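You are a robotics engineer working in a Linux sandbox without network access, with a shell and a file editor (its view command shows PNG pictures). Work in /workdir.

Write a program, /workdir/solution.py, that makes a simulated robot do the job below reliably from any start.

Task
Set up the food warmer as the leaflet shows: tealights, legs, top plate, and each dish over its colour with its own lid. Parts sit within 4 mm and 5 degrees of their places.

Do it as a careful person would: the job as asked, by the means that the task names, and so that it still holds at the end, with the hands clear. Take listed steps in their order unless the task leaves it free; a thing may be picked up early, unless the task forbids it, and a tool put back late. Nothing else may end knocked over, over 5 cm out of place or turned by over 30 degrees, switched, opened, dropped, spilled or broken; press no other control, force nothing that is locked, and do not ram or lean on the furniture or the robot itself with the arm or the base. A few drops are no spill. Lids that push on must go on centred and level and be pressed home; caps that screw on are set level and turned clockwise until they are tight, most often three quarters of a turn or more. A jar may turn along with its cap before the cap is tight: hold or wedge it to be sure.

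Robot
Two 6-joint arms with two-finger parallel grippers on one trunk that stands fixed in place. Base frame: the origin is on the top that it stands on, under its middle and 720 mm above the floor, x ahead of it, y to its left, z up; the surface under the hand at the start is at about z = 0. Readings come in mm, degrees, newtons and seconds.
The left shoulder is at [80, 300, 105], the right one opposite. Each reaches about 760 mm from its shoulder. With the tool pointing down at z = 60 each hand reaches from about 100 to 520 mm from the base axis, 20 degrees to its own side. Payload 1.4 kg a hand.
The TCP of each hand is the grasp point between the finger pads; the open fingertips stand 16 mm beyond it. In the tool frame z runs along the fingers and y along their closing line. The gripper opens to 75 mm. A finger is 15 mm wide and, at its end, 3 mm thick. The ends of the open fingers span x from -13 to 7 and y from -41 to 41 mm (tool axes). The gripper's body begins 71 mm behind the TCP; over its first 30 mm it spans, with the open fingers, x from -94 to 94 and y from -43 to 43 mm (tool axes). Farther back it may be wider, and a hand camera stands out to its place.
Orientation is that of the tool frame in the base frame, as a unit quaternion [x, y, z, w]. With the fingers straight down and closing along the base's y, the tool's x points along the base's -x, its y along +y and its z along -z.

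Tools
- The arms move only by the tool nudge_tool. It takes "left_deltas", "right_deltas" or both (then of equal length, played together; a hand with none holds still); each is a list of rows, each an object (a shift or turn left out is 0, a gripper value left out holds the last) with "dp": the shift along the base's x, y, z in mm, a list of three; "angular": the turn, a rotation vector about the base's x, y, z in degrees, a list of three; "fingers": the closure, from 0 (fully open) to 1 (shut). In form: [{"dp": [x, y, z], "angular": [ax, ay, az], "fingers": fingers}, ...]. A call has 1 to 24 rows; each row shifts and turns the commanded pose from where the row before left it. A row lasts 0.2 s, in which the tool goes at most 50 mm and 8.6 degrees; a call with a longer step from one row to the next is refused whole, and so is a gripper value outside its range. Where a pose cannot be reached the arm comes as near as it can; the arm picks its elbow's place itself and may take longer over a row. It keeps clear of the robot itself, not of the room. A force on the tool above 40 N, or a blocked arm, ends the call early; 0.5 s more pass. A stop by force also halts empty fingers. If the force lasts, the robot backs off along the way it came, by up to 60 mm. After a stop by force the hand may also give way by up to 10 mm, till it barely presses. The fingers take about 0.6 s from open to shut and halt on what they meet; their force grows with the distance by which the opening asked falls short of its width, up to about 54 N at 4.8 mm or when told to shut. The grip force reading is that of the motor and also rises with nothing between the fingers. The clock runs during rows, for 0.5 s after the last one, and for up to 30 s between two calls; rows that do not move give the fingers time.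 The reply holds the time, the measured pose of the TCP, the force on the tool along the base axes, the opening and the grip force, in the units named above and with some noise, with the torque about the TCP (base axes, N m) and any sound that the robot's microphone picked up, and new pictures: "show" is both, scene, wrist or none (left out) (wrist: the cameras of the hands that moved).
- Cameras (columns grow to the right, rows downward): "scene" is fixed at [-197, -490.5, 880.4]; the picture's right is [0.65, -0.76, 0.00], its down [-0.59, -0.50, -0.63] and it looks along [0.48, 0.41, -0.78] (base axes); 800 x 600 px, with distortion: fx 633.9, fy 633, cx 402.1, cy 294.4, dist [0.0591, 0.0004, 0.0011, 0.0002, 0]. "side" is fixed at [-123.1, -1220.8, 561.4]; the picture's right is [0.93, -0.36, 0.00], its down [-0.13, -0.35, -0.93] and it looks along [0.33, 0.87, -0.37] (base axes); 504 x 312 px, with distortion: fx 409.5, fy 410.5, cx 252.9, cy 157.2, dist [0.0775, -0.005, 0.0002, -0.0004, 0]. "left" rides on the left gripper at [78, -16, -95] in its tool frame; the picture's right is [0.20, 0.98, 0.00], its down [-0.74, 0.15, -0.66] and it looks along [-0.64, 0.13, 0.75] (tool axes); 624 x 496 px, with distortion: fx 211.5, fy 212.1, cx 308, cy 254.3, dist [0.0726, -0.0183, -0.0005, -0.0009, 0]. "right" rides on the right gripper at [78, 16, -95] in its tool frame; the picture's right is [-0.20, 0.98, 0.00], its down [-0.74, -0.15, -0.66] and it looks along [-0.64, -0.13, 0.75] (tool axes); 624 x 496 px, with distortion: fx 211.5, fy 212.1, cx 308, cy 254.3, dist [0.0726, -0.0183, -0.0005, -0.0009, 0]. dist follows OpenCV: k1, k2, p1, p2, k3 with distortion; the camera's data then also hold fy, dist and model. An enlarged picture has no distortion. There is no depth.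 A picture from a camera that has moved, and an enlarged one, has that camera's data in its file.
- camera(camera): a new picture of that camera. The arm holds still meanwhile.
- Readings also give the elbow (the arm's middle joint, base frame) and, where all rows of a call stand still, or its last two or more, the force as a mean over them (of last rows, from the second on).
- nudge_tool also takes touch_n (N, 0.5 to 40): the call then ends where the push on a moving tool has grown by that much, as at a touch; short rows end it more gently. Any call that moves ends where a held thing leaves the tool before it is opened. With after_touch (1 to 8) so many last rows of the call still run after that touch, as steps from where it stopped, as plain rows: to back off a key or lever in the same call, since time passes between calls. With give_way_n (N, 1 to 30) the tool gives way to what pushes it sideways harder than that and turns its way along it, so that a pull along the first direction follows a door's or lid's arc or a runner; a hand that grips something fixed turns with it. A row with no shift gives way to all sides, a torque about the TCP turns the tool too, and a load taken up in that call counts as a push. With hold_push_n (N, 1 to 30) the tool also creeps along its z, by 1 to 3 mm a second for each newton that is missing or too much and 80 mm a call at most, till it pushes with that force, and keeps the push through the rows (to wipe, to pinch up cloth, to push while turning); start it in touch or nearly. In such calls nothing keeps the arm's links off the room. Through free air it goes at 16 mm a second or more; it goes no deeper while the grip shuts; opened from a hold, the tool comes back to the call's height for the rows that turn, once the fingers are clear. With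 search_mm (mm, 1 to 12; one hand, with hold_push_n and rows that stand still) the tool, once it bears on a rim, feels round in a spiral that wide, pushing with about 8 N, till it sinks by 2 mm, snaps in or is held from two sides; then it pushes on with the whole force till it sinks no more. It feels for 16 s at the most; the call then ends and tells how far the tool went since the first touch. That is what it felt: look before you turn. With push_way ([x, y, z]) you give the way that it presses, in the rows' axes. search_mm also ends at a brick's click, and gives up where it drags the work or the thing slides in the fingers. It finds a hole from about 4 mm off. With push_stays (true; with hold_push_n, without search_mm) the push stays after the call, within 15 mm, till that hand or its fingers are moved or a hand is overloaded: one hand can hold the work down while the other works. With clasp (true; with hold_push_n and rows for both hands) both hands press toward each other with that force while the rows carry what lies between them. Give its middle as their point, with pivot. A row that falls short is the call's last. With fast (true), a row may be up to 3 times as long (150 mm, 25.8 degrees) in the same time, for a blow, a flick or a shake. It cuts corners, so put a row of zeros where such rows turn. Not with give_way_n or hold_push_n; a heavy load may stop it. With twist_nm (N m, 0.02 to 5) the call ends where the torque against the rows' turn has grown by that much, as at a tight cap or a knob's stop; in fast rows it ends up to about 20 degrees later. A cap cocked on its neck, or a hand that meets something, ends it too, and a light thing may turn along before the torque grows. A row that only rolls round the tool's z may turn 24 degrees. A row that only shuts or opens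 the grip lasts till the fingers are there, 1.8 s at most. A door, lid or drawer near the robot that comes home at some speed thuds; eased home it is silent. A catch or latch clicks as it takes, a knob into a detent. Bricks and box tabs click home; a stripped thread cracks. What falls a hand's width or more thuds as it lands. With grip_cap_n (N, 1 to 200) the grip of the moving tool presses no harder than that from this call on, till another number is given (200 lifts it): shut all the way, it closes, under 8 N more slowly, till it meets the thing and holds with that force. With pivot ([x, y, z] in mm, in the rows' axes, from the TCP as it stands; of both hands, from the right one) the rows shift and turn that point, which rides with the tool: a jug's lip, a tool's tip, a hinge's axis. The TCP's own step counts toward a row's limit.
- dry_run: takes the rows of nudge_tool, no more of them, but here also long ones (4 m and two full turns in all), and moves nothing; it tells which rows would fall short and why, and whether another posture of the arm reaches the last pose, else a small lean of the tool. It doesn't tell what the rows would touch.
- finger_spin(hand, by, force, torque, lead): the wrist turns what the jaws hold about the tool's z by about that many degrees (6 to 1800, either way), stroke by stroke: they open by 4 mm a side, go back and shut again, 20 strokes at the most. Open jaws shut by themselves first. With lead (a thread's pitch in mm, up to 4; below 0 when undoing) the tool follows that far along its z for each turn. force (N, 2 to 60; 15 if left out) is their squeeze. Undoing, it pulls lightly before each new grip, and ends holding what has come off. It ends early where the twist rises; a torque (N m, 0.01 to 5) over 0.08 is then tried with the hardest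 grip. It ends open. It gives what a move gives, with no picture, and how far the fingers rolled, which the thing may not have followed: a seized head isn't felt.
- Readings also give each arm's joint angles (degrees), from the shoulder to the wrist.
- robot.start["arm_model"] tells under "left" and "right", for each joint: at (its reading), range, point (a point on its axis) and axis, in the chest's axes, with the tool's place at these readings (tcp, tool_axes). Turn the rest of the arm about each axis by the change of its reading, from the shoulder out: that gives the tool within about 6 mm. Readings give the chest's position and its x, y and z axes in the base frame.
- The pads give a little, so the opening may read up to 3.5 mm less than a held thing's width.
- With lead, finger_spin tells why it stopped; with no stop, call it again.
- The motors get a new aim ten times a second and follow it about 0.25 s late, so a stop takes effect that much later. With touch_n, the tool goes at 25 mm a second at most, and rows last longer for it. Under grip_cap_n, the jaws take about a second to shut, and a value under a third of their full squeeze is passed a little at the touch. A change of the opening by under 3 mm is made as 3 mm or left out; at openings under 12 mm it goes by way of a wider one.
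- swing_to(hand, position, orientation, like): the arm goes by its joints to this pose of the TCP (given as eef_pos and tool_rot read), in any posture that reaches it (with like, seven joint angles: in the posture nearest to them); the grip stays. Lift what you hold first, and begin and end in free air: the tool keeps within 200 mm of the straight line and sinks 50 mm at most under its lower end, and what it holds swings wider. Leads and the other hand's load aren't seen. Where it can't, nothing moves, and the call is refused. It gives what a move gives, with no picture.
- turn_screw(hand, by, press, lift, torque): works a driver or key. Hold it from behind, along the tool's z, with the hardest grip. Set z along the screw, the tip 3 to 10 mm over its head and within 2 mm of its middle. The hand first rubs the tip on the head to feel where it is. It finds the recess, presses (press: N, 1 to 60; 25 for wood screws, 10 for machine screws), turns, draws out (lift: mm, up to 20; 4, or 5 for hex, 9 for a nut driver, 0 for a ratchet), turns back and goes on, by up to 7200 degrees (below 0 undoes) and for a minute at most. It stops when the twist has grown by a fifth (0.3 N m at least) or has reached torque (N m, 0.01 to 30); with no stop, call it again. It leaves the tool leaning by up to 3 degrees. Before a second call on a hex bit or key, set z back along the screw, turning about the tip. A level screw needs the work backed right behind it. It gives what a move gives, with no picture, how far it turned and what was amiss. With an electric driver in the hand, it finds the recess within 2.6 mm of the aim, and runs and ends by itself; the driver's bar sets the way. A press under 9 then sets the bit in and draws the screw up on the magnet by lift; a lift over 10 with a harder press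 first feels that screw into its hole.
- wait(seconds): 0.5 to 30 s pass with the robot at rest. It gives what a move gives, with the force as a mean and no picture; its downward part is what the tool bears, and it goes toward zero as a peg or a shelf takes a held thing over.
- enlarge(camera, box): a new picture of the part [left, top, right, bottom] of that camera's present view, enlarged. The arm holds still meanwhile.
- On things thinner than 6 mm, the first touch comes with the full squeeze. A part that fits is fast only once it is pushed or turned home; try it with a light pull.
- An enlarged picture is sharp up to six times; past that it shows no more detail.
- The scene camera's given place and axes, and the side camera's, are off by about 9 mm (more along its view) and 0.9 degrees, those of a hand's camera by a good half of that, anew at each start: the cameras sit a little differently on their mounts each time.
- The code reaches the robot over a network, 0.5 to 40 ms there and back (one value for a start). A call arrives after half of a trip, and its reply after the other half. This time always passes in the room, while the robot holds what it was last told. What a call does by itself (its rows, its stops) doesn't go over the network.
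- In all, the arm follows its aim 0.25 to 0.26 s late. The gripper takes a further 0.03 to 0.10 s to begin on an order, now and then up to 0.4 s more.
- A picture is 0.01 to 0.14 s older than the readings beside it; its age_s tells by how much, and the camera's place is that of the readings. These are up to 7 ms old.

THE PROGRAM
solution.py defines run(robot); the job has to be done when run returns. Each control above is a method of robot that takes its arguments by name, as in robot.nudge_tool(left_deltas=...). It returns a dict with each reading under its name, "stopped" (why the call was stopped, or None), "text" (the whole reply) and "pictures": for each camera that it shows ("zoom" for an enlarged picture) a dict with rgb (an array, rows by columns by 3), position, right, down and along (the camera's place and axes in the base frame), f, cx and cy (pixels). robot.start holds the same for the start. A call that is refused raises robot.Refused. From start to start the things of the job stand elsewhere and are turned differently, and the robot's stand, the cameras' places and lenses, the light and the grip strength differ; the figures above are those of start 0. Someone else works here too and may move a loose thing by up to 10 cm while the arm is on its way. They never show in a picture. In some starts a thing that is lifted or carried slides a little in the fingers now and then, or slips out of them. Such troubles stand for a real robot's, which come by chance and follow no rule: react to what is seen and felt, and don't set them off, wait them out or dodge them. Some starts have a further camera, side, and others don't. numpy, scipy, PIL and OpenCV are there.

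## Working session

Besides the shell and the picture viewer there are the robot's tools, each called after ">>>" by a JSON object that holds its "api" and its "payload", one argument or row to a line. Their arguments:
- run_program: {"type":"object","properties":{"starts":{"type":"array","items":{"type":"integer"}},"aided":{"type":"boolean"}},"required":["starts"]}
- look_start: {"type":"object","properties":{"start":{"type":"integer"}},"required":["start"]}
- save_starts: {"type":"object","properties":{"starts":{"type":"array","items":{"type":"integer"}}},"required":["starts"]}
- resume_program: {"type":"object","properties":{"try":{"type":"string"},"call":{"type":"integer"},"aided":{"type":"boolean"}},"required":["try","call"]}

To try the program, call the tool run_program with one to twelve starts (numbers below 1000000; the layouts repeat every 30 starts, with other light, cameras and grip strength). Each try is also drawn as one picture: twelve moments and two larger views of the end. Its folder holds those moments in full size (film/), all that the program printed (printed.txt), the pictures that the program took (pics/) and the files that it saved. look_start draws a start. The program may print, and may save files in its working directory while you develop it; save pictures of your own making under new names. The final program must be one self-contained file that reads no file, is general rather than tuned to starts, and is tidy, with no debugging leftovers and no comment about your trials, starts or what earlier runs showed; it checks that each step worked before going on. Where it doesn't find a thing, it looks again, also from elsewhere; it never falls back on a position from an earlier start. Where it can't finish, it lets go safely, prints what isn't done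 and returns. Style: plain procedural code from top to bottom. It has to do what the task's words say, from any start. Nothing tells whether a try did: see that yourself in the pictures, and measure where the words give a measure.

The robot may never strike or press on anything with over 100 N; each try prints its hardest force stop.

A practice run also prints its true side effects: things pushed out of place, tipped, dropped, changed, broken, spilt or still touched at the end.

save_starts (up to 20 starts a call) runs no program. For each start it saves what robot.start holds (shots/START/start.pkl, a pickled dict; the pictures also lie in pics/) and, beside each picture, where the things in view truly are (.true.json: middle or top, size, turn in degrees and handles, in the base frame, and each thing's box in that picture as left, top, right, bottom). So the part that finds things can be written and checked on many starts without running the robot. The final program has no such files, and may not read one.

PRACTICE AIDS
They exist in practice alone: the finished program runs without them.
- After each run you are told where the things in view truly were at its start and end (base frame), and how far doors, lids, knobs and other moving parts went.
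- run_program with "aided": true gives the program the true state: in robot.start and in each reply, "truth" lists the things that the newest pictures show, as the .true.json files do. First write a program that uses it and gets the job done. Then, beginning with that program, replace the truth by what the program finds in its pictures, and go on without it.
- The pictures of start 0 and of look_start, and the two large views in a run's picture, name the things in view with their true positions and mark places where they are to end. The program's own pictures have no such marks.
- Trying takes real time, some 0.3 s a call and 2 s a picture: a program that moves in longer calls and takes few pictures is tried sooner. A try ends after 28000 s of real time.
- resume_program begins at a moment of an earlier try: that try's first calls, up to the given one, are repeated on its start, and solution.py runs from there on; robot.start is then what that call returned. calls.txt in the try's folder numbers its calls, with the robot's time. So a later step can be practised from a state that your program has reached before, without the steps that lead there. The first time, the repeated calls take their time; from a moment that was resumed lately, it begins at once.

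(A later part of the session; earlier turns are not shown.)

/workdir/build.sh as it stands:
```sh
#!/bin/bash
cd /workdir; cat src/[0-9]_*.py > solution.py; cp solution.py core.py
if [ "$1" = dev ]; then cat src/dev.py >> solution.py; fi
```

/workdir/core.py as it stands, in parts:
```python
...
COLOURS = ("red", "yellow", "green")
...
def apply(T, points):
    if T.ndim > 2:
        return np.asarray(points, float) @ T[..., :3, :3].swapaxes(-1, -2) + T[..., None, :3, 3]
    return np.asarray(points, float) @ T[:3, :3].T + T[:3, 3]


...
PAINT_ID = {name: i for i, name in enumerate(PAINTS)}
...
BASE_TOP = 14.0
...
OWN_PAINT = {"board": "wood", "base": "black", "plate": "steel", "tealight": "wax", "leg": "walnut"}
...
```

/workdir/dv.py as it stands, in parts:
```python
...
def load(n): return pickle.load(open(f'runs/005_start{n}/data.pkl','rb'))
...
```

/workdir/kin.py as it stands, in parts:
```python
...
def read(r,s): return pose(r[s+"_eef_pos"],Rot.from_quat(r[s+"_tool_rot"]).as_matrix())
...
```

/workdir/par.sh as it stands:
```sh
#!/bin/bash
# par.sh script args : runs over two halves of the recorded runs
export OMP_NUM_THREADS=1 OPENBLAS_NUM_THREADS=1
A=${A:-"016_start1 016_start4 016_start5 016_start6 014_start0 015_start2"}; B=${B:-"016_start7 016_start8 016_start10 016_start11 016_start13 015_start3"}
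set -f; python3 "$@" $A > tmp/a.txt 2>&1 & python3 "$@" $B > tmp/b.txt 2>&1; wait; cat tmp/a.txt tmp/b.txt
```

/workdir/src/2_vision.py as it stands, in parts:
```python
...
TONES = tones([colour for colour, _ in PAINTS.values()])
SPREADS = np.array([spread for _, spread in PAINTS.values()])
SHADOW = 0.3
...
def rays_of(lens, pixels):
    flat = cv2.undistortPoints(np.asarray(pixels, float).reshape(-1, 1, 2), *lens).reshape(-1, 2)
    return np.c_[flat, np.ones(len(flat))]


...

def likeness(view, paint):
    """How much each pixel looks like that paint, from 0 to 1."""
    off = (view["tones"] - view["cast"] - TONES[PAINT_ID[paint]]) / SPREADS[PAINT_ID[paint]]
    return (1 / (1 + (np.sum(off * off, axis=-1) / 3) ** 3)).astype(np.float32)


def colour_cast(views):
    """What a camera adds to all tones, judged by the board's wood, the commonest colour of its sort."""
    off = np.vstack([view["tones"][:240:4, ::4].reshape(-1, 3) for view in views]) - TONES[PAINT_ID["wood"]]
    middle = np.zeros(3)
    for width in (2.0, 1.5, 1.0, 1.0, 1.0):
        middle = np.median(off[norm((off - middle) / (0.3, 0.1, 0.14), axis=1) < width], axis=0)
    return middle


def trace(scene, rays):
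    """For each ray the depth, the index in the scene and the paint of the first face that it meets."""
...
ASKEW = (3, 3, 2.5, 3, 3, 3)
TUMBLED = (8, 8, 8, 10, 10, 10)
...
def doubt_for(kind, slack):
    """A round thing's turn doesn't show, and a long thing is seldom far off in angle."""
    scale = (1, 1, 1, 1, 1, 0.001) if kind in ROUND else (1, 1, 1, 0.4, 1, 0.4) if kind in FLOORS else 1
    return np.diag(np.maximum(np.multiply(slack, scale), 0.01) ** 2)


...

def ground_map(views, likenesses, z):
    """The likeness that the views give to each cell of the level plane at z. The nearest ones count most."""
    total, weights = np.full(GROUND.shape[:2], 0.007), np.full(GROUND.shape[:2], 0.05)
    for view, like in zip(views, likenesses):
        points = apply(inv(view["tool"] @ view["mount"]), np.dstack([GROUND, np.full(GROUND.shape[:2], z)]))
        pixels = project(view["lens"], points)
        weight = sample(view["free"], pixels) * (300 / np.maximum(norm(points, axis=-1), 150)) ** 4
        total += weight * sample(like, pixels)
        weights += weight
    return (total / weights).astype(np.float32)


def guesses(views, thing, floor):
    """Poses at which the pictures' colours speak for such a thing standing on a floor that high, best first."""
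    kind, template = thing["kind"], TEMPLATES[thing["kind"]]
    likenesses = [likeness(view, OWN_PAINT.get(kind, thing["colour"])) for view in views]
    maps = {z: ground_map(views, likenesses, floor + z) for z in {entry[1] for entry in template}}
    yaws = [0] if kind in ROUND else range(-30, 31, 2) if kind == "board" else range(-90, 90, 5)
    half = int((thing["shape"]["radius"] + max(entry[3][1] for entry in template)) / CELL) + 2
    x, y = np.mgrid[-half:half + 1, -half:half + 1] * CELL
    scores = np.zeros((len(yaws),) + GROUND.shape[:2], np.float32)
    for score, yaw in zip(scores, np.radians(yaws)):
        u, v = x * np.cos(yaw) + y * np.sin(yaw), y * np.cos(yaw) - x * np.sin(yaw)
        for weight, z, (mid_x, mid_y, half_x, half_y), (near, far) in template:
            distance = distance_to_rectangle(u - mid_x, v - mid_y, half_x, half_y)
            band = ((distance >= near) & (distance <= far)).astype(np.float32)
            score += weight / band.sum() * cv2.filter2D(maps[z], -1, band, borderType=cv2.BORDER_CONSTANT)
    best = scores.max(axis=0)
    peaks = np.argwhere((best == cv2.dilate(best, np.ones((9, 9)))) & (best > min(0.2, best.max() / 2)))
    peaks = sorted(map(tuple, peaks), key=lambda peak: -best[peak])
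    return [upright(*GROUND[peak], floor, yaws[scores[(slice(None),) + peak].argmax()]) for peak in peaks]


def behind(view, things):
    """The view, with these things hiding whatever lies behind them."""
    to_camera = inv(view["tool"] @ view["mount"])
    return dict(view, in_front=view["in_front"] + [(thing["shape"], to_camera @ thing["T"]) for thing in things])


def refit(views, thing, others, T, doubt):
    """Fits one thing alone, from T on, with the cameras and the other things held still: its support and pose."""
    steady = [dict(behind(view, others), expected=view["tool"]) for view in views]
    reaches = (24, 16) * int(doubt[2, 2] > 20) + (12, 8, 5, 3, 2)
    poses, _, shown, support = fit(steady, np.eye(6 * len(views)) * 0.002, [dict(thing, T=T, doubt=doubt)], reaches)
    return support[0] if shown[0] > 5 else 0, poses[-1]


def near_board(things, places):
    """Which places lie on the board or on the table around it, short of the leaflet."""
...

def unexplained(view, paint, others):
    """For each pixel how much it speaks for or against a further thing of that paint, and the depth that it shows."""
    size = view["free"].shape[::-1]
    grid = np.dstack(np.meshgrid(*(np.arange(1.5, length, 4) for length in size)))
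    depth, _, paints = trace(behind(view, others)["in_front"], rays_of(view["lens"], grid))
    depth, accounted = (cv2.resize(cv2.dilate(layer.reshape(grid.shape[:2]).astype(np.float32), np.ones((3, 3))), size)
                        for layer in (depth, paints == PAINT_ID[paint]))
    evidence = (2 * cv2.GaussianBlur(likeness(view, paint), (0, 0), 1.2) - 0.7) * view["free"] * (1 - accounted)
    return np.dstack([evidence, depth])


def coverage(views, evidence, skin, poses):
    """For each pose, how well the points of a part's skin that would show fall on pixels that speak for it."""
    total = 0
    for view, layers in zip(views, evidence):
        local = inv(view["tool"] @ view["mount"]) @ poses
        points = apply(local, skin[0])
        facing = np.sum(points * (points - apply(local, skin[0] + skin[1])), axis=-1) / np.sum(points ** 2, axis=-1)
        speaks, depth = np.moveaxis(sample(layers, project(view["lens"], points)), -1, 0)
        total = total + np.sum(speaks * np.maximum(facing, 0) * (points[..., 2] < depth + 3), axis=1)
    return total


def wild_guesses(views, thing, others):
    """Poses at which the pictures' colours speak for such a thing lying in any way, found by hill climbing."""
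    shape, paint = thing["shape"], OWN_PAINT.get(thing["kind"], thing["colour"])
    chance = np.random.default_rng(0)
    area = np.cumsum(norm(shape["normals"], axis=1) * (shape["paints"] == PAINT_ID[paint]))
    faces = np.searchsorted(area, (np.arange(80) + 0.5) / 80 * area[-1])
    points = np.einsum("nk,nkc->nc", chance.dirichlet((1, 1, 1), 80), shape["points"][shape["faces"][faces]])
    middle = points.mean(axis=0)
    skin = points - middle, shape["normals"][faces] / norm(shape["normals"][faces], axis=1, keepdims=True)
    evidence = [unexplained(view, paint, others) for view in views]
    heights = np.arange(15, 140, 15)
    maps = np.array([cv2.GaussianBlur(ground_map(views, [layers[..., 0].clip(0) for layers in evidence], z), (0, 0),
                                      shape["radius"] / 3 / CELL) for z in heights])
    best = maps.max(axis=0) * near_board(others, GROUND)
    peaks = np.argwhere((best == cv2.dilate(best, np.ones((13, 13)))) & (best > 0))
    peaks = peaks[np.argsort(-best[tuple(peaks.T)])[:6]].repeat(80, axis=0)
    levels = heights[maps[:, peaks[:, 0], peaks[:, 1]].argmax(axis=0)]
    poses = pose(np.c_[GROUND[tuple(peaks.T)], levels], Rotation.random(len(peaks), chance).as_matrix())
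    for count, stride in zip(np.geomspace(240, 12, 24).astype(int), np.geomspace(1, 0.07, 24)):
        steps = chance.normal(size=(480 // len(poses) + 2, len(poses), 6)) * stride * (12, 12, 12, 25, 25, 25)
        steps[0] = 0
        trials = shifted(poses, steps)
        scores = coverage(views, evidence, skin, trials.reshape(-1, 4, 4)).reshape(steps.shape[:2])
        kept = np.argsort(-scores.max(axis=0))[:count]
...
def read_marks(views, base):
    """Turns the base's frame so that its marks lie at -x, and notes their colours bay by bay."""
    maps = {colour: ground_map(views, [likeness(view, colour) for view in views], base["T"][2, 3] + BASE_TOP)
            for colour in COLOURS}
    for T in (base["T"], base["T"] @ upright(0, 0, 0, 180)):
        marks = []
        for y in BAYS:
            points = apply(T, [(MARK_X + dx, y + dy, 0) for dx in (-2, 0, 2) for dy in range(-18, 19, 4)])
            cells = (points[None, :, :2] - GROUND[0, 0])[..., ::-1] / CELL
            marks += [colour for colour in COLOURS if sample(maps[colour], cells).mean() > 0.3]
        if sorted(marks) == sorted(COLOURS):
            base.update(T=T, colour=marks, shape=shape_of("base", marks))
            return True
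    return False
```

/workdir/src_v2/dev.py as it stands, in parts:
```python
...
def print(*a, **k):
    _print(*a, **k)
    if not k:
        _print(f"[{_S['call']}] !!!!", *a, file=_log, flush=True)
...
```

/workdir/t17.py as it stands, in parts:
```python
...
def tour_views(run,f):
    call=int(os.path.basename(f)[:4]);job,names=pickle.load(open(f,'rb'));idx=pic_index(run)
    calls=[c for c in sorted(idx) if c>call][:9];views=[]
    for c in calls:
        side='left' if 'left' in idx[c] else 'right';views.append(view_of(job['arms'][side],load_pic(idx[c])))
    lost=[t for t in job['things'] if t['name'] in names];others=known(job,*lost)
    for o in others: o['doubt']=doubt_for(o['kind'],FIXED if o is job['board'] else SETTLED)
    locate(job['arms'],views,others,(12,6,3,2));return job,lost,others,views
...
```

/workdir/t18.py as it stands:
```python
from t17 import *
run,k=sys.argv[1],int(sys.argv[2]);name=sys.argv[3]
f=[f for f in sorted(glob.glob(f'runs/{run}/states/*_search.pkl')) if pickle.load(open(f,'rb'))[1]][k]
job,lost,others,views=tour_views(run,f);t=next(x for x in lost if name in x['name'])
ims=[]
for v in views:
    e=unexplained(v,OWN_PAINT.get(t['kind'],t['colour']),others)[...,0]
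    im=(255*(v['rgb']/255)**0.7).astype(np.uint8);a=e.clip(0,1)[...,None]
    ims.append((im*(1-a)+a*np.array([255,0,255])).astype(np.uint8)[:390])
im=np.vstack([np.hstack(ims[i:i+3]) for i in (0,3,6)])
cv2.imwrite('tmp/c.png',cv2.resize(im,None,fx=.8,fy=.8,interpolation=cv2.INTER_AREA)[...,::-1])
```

View /workdir/tmp/d.png

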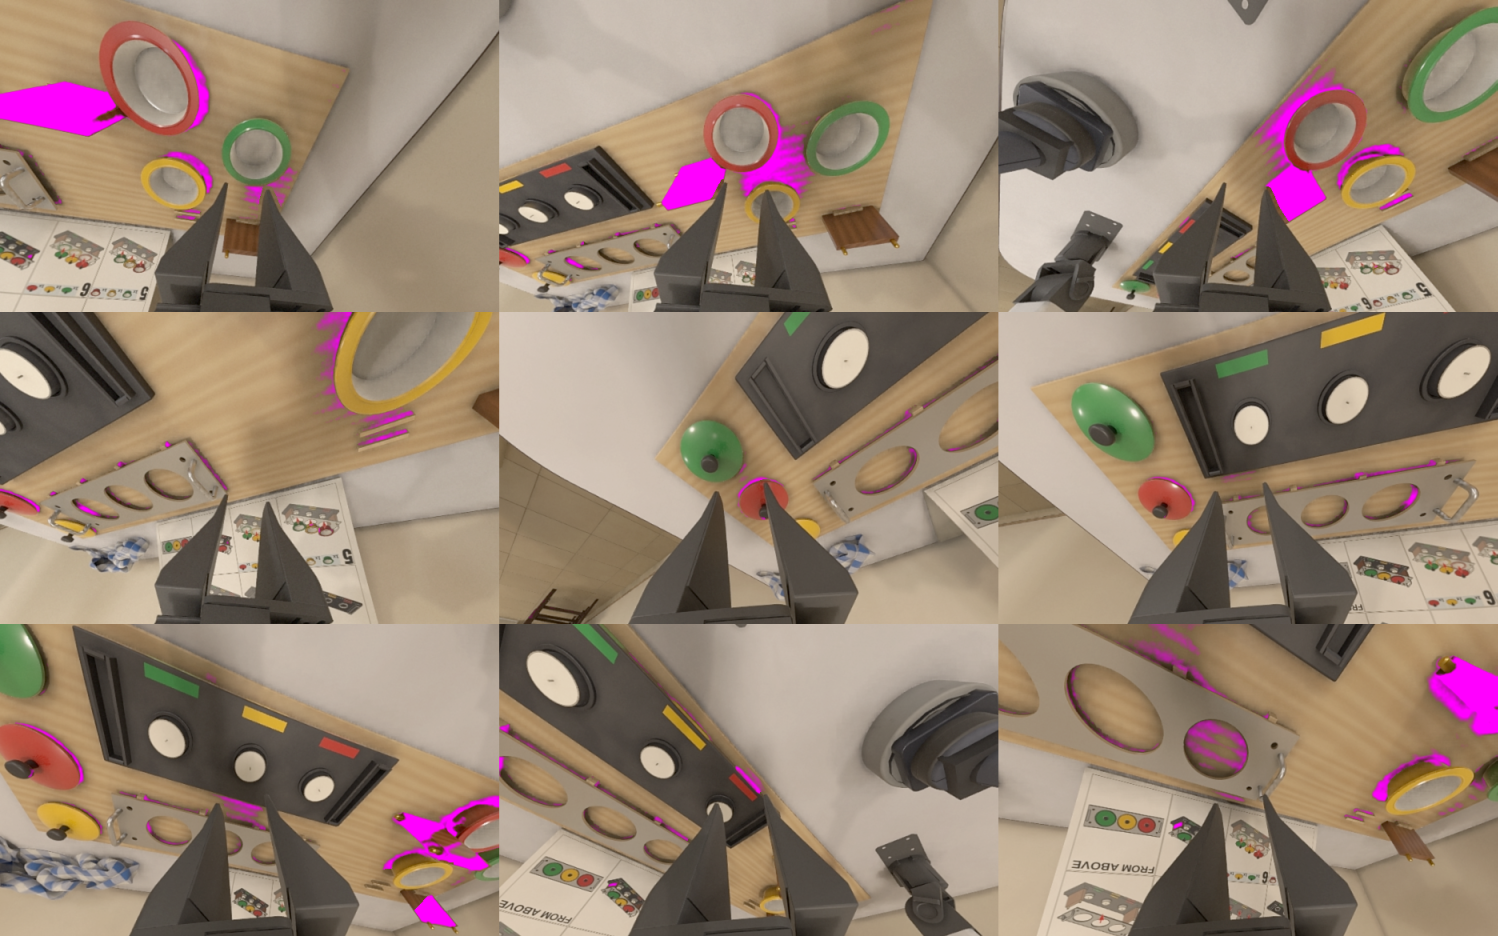

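View /workdir/tmp/c.png

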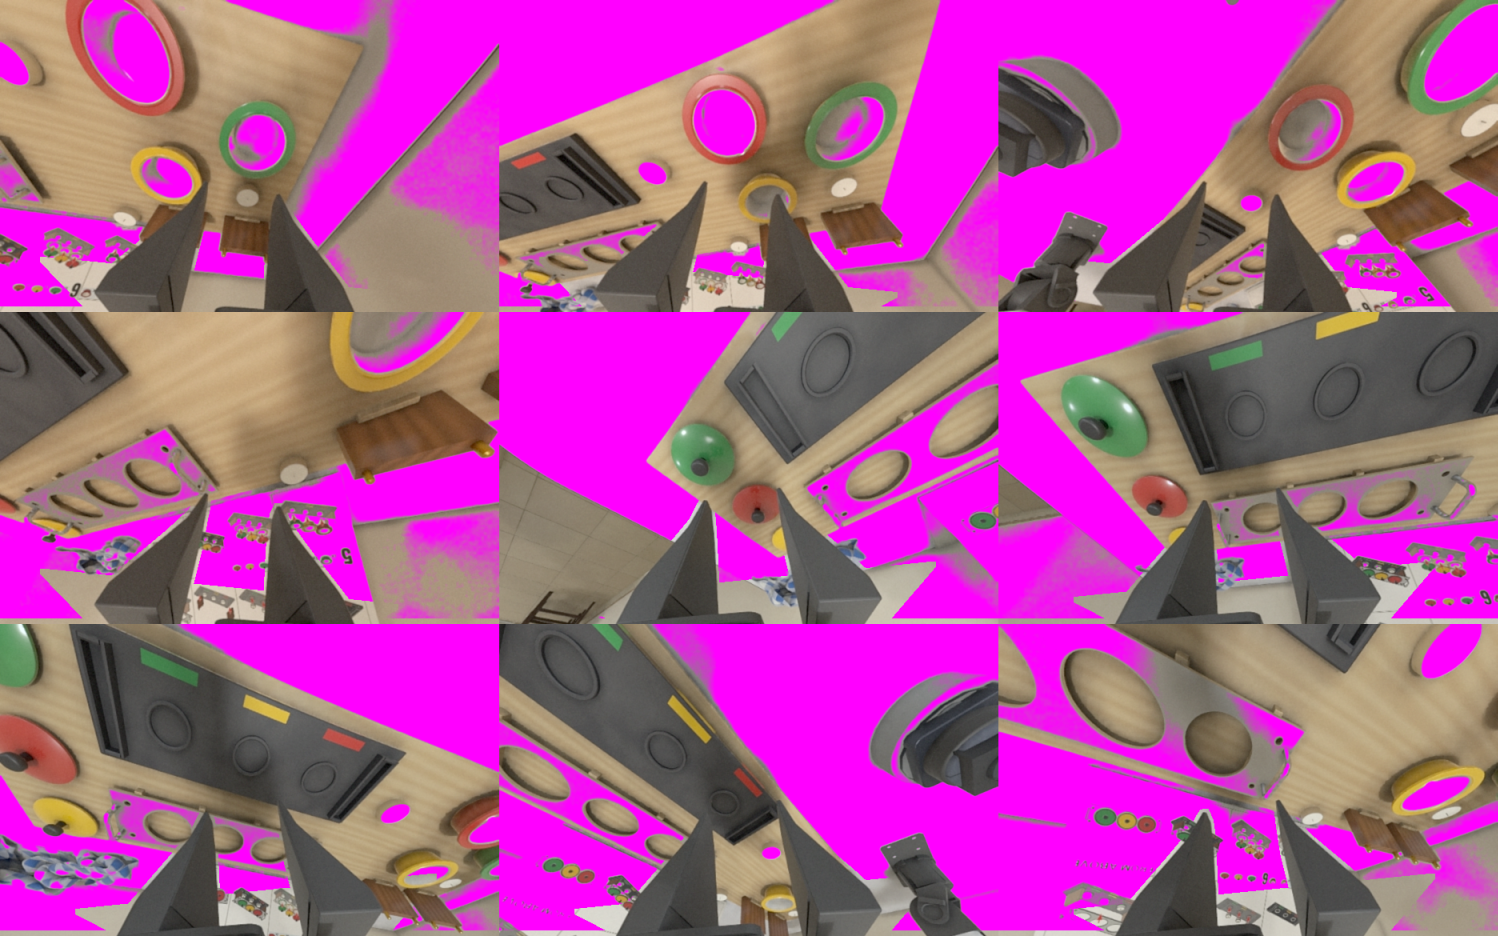

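```bash
cd /workdir && cat > t19.py <<'E'
from t17 import *
run='017_start16'
f=[f for f in sorted(glob.glob(f'runs/{run}/states/*_search.pkl')) if pickle.load(open(f,'rb'))[1]][0]
job,lost,others,views=tour_views(run,f)
np.set_printoptions(precision=2)
print('wood',TONES[PAINT_ID['wood']],'walnut',TONES[PAINT_ID['walnut']])
def at(i,x,y):
    v=views[i];x=int(x/.8)-624*(i%3);y=int(y/.8)-390*(i//3);return (v['tones']-v['cast'])[y-2:y+3,x-2:x+3].mean((0,1))
for n,p in dict(leg=(0,60,105),leg2=(1,690,180),leg3=(2,1295,190),leg4=(8,1470,425+268),sh=(1,778,160),sh2=(2,1290,105),sh3=(0,203,85),sh4=(8,1215,745),sh5=(6,240,808),wood=(0,100,180)).items(): print(n,at(*p))
E
python3 t19.py
```

```text
wood [2.9  0.29 0.46] walnut [2.43 0.53 0.54]
leg [2.62 0.49 0.56]
leg2 [2.61 0.54 0.59]
leg3 [2.45 0.61 0.67]
leg4 [2.44 0.54 0.62]
sh [2.47 0.36 0.58]
sh2 [2.57 0.35 0.45]
sh3 [2.5  0.33 0.48]
sh4 [2.64 0.29 0.47]
sh5 [2.59 0.31 0.5 ]
wood [2.94 0.29 0.47]
```

```bash
cd /workdir && python3 - <<'E'
p='src/2_vision.py';s=open(p).read()
a=s.index('def likeness(');b=s.index('def colour_cast')
s=s[:a]+'''def likeness(view, paint, shadow=0):
    """How much each pixel looks like the paint of that number, from 0 to 1. It may be darker by the shadow."""
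    off = view["tones"] - view["cast"] - TONES[paint]
    off[..., 0] -= np.clip(off[..., 0], -shadow, 0)
    return (1 / (1 + (np.sum((off / SPREADS[paint]) ** 2, axis=-1) / 3) ** 3)).astype(np.float32)


'''+s[b:]
s=s.replace('likeness(view, OWN_PAINT.get(kind, thing["colour"]))','likeness(view, own_paint(thing))')
s=s.replace('[likeness(view, colour) for view in views], base["T"][2, 3] + BASE_TOP)','[likeness(view, PAINT_ID[colour]) for view in views], height)')
s=s.replace('''    maps = {colour: ground_map(views, [likeness(view, PAINT_ID[colour]) for view in views], height)
            for colour in COLOURS}''','''    height = base["T"][2, 3] + BASE_TOP
    maps = {colour: ground_map(views, [likeness(view, PAINT_ID[colour]) for view in views], height)
            for colour in COLOURS}''')
s=s.replace('''def ground_map(''','''def own_paint(thing):
    return PAINT_ID[OWN_PAINT.get(thing["kind"], thing["colour"])]


def ground_map(''')
a=s.index('def unexplained(');b=s.index('def coverage')
s=s[:a]+'''def unexplained(view, paint, others):
    """For each pixel how much more it is like that paint than like what should show there, and the depth of that."""
    size = view["free"].shape[::-1]
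    grid = np.dstack(np.meshgrid(*(np.arange(1.5, length, 4) for length in size)))
    depth, _, paints = (layer.reshape(grid.shape[:2]).repeat(4, axis=0).repeat(4, axis=1)[:size[1], :size[0]]
                        for layer in trace(behind(view, others)["in_front"], rays_of(view["lens"], grid)))
    accounted = np.maximum(likeness(view, paints, 1.6 * SHADOW), 0.5)
    evidence = cv2.GaussianBlur(likeness(view, paint) - accounted, (0, 0), 1.2) * view["free"]
    return np.dstack([evidence, cv2.dilate(depth, np.ones((9, 9)))]).astype(np.float32)


'''+s[b:]
s=s.replace('shape, paint = thing["shape"], OWN_PAINT.get(thing["kind"], thing["colour"])','shape, paint = thing["shape"], own_paint(thing)')
s=s.replace('(shape["paints"] == PAINT_ID[paint]))\n    faces','(shape["paints"] == paint))\n    faces')
s=s.replace('''        facing = np.sum(points * (points - apply(local, skin[0] + skin[1])), axis=-1) / np.sum(points ** 2, axis=-1)
''','''        distance = norm(points, axis=-1)
        facing = np.sum(points * (points - apply(local, skin[0] + skin[1])), axis=-1) / distance / (distance + 200)
''')
open(p,'w').write(s)
E
./build.sh; sed -i "s/OWN_PAINT.get(t\['kind'\],t\['colour'\])/own_paint(t)/; s/a=e.clip(0,1)/a=(2*e).clip(0,1)/" t18.py; sed -i '$ d' t17.py; python3 t17.py 017_start14 017_start17; sed -i 's/    for f in sorted(glob.glob(f.runs\/{run}\/states\/\*_search.pkl.)):/    for f in [f for f in sorted(glob.glob(f"runs\/{run}\/states\/*_search.pkl")) if pickle.load(open(f,"rb"))[1]][:2]:/' t17.py;  python3 t17.py 017_start16; python3 t18.py 017_start14 0 tea
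```

```text
017_start14 0061_search.pkl tealight 3 2.3s
    [245.6  51.9  15.6] tilt 1 -> 1.00 [246.3  52.3  16.6] tilt 1 foot 8.1
    [246.   52.1  32.1] tilt 179 -> 0.00 [246.   52.1  32.1] tilt 179 foot 23.4
   0.2s
017_start14 0547_search.pkl green dish 2.5s
    [ 78.5 463.7 118.7] tilt 19 -> 0.00 [ 78.5 463.7 118.7] tilt 19 foot 90.0
    [ 84.8 454.7 151.1] tilt 161 -> 0.00 [ 84.8 454.7 151.1] tilt 161 foot 118.3
    [ 77.  442.6 137.5] tilt 98 -> 0.00 [ 77.  442.6 137.5] tilt 98 foot 89.3
    [ 83.7 475.7 132.6] tilt 82 -> 0.00 [ 83.7 475.7 132.6] tilt 82 foot 89.4
    [ 98.  458.7 137.3] tilt 97 -> 0.00 [ 98.  458.7 137.3] tilt 97 foot 89.3
    [ 64.1 460.6 133. ] tilt 83 -> 0.00 [ 64.1 460.6 133. ] tilt 83 foot 89.1
   0.0s
017_start17 0054_search.pkl tealight 3 2.1s
    [279.9  55.5  15. ] tilt 3 -> 0.99 [279.7  56.4  15.9] tilt 0 foot 7.6
    [279.5  55.9  31.5] tilt 177 -> 0.00 [279.5  55.9  31.5] tilt 177 foot 22.2
   0.2s
017_start17 0477_search.pkl plate 2.2s
    [367.3 542.3  73. ] tilt 61 -> 0.18 [370.4 541.3  66.6] tilt 62 foot -36.5
    [391.1 566.1  58. ] tilt 119 -> 0.00 [391.1 566.1  58. ] tilt 119 foot -23.6
    [355.4 531.6  73.5] tilt 66 -> 0.33 [360.3 541.4  59. ] tilt 70 foot -3.6
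    [353.9 565.1  58.4] tilt 114 -> 0.00 [353.9 565.1  58.4] tilt 114 foot -1.7
    [345.7 509.7  98.5] tilt 67 -> 0.17 [344.5 508.6  90.4] tilt 68 foot -19.2
    [354.8 541.5  82.4] tilt 113 -> 0.00 [354.8 541.5  82.4] tilt 113 foot -9.1
   0.5s
017_start17 0739_search.pkl plate 2.3s
    [363.1 520.5  77.2] tilt 72 -> 0.17 [362.9 521.3  77.6] tilt 71 foot -30.0
    [371.6 553.4  63.1] tilt 108 -> 0.00 [371.6 553.4  63.1] tilt 108 foot -37.1
    [348.8 525.8  89.8] tilt 57 -> 0.17 [349.9 520.8  86.5] tilt 58 foot -23.4
    [357.2 554.2  67.9] tilt 123 -> 0.00 [357.2 554.2  67.9] tilt 123 foot -14.2
    [359.2 506.4  90.9] tilt 73 -> 0.16 [362.3 505.7  90.5] tilt 72 foot -24.8
    [369.8 538.8  77.2] tilt 107 -> 0.00 [369.8 538.8  77.2] tilt 107 foot -31.2
   0.5s
017_start16 0268_search.pkl red dish 2.3s
    [ 45.5 403.7 118.7] tilt 19 -> 0.00 [ 45.5 403.7 118.7] tilt 19 foot 90.0
    [ 51.8 394.7 151.1] tilt 161 -> 0.00 [ 51.8 394.7 151.1] tilt 161 foot 118.3
    [ 44.  382.6 137.5] tilt 98 -> 0.00 [ 44.  382.6 137.5] tilt 98 foot 89.3
    [ 50.7 415.7 132.6] tilt 82 -> 0.00 [ 50.7 415.7 132.6] tilt 82 foot 89.4
    [ 65.  398.7 137.3] tilt 97 -> 0.00 [ 65.  398.7 137.3] tilt 97 foot 89.3
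    [ 31.1 400.6 133. ] tilt 83 -> 0.00 [ 31.1 400.6 133. ] tilt 83 foot 89.1
   0.0s
017_start16 0268_search.pkl leg 1 2.2s
    [263.5 123.5  47.2] tilt 97 -> 0.58 [257.5 127.3  53.6] tilt 89 foot 8.1
    [260.8 104.2  49.5] tilt 83 -> 0.83 [257.7 113.   53.4] tilt 91 foot 8.1
    [259.  126.9  41.9] tilt 163 -> 0.52 [254.1 123.3  50.8] tilt 167 foot 0.1
    [258.7 121.1  60.7] tilt 17 -> 0.39 [255.3 122.4  71.4] tilt 8 foot 20.9
    [255.  108.   60.8] tilt 88 -> 0.83 [257.6 113.1  53.4] tilt 91 foot 8.0
    [253.5 127.6  60.2] tilt 92 -> 0.58 [257.5 127.3  53.6] tilt 89 foot 8.1
   0.9s
017_start16 0312_search.pkl leg 1 2.3s
    [258.8 108.9  55.9] tilt 85 -> 0.95 [257.6 113.   53.6] tilt 91 foot 8.2
    [260.4 128.4  54.3] tilt 95 -> 0.75 [257.4 127.3  53.7] tilt 89 foot 8.2
    [259.3 114.8  41.6] tilt 164 -> 0.57 [253.9 123.4  51.1] tilt 167 foot 0.3
    [262.  110.1  60.5] tilt 16 -> 0.44 [254.5 119.4  67.6] tilt 10 foot 17.7
    [254.1 122.5  56.7] tilt 149 -> 0.55 [252.4 125.6  53.7] tilt 167 foot 3.1
    [251.3 112.8  73.5] tilt 31 -> 0.40 [254.4 123.5  67.9] tilt 13 foot 14.7
   1.0s
```

View /workdir/tmp/c.png

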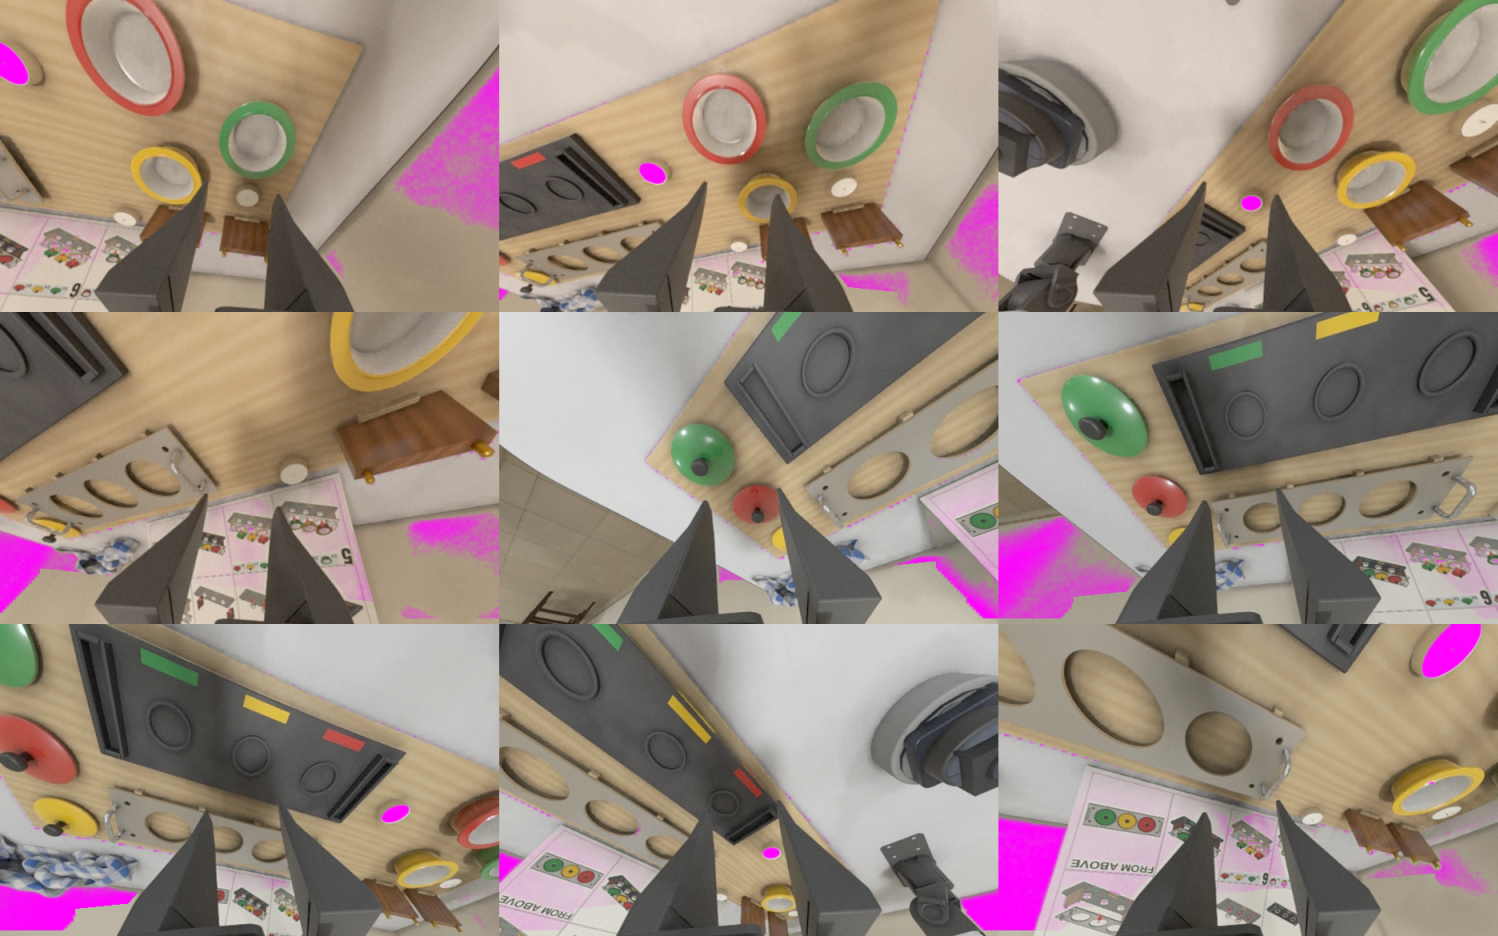

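```bash
cd /workdir && python3 - <<'E'
p='src/2_vision.py';s=open(p).read()
a=s.index('def unexplained(');b=s.index('def coverage')
s=s[:a]+'''def unexplained(view, paint, others):
    """For each pixel how much more it is like that paint than like what should show there, and the depth of that."""
    height, width = view["free"].shape
    grid = np.dstack(np.meshgrid(np.arange(1.5, width + 2, 4), np.arange(1.5, height + 2, 4)))
    camera, rays = view["tool"] @ view["mount"], rays_of(view["lens"], grid)
    depth, _, paints = trace(behind(view, others)["in_front"], rays)
    ways = rays @ camera[:3, :3].T
    near = near_board(others, camera[:2, 3] + ways[:, :2] * camera[2, 3] / np.maximum(-ways[:, 2:], 1e-3))
    depth, paints, near = (layer.reshape(grid.shape[:2]).repeat(4, axis=0).repeat(4, axis=1)[:height, :width]
                           for layer in (depth, paints, near))
    evidence = likeness(view, paint) - np.maximum(likeness(view, paints, 1.6 * SHADOW), 0.3)
    evidence = cv2.GaussianBlur(evidence.clip(-0.2, near), (0, 0), 1.2) * view["free"]
    return np.dstack([evidence, cv2.dilate(depth, np.ones((9, 9)))]).astype(np.float32)


'''+s[b:]
s=s.replace('& (best > 0))\n    peaks = peaks[np','& (best >= best.max() / 3))\n    peaks = peaks[np')
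open(p,'w').write(s)
E
./build.sh; cat > t20.py <<'E'
"""wild search for every thing in recorded tours"""
from t17 import *
for run in sys.argv[1:]:
  for f in [f for f in sorted(glob.glob(f"runs/{run}/states/*_search.pkl")) if pickle.load(open(f,"rb"))[1]][:1]:
    job,lost,others,views=tour_views(run,f);out=[]
    for t in job['things'][2:]:
        if t in lost: continue
        o=[x for x in others if x is not t]
        R=[refit(views,t,o,T,doubt_for(t['kind'],TUMBLED)) for T in wild_guesses(views,t,o)]
        s,T=max(R,key=lambda r:r[0]);s0=refit(views,t,o,t['T'],doubt_for(t['kind'],ASKEW))[0]
        wrong=max([r[0] for r in R if norm(r[1][:3,3]-t['T'][:3,3])>5],default=0)
        out.append(f"{t['name']}:{s:.2f}/{s0:.2f}/{wrong:.2f}"+(f" MISS {norm(T[:3,3]-t['T'][:3,3]):.0f}" if norm(T[:3,3]-t['T'][:3,3])>3 else ''))
    print(run,'; '.join(out),flush=True)
E
A="017_start14 017_start16" B="017_start17" ./par.sh t20.py;  python3 t17.py 017_start14 017_start16 017_start17 | grep -v '> 0.[0-4]'
```

```text
017_start14 plate:0.63/0.79/0.63 MISS 98; red dish:0.91/0.92/0.47; yellow dish:0.93/0.93/0.69; green dish:0.96/0.94/0.62; red lid:0.82/0.82/0.78; yellow lid:0.88/0.87/0.83; green lid:0.85/0.86/0.85; leg 1:0.88/0.89/0.88 MISS 75; leg 2:0.80/0.79/0.41; tealight 1:1.00/1.00/1.00 MISS 295; tealight 2:1.00/1.00/1.00 MISS 224
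017_start16 plate:0.79/0.79/0.52; yellow dish:0.97/0.99/0.69; green dish:0.93/0.92/0.64; red lid:0.86/0.84/0.73; yellow lid:0.85/0.83/0.78; green lid:0.85/0.86/0.85; leg 2:0.83/0.79/0.83 MISS 266; tealight 1:0.27/1.00/0.27 MISS 288; tealight 2:1.00/1.00/0.00; tealight 3:1.00/1.00/0.00
017_start17 plate:0.79/0.79/0.53; red dish:0.91/0.90/0.48; yellow dish:0.97/0.97/0.71; green dish:0.91/0.92/0.63; red lid:0.84/0.85/0.72; yellow lid:0.91/0.91/0.84; green lid:0.87/0.88/0.85; leg 1:0.84/0.74/0.84 MISS 74; leg 2:0.88/0.88/0.39; tealight 1:0.99/1.00/0.99 MISS 291; tealight 2:0.99/1.00/0.99 MISS 213
017_start14 0061_search.pkl tealight 3 2.6s
    [247.9  52.9  15.6] tilt 7 -> 1.00 [246.3  52.3  16.6] tilt 1 foot 8.1
   0.2s
017_start14 0547_search.pkl green dish 2.7s
    [178.8  86.4  26.1] tilt 5 -> 0.89 [177.9  86.4  26.7] tilt 0 foot 7.4
    [175.9  86.8  60.2] tilt 175 -> 0.66 [177.1  86.1  63.4] tilt 177 foot 41.9
   0.4s
017_start16 0268_search.pkl red dish 2.5s
    [229.7 191.8  24.5] tilt 18 -> 0.91 [225.3 196.   27.1] tilt 0 foot 7.9
    [221.  197.5  57.1] tilt 162 -> 0.57 [225.2 196.2  61. ] tilt 179 foot 41.4
   0.4s
017_start16 0268_search.pkl leg 1 2.5s
    [258.8 104.   34.9] tilt 65 -> 0.83 [257.7 113.   53.4] tilt 91 foot 8.0
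    [257.  121.8  26.7] tilt 115 -> 0.58 [257.5 127.4  53.5] tilt 89 foot 8.0
   1.1s
017_start16 0312_search.pkl leg 1 2.2s
    [256.8 104.5  52. ] tilt 69 -> 0.95 [257.6 113.   53.5] tilt 91 foot 8.1
    [255.  122.9  45.2] tilt 111 -> 0.75 [257.4 127.3  53.7] tilt 89 foot 8.2
   1.0s
017_start17 0054_search.pkl tealight 3 2.3s
    [281.3  55.9  14.3] tilt 9 -> 0.99 [279.7  56.5  15.9] tilt 0 foot 7.5
   0.2s
017_start17 0477_search.pkl plate 2.2s
    [ 409.3 -178.3   44.2] tilt 3 -> 0.78 [ 417.4 -183.9   41.6] tilt 0 foot 22.6
    [417.9 -85.9  28.9] tilt 8 -> 0.52 [416.4 -86.2  41.4] tilt 0 foot 22.5
    [ 424.4 -165.1   32.8] tilt 6 -> 0.78 [ 417.4 -183.9   41.6] tilt 0 foot 22.6
   1.2s
```

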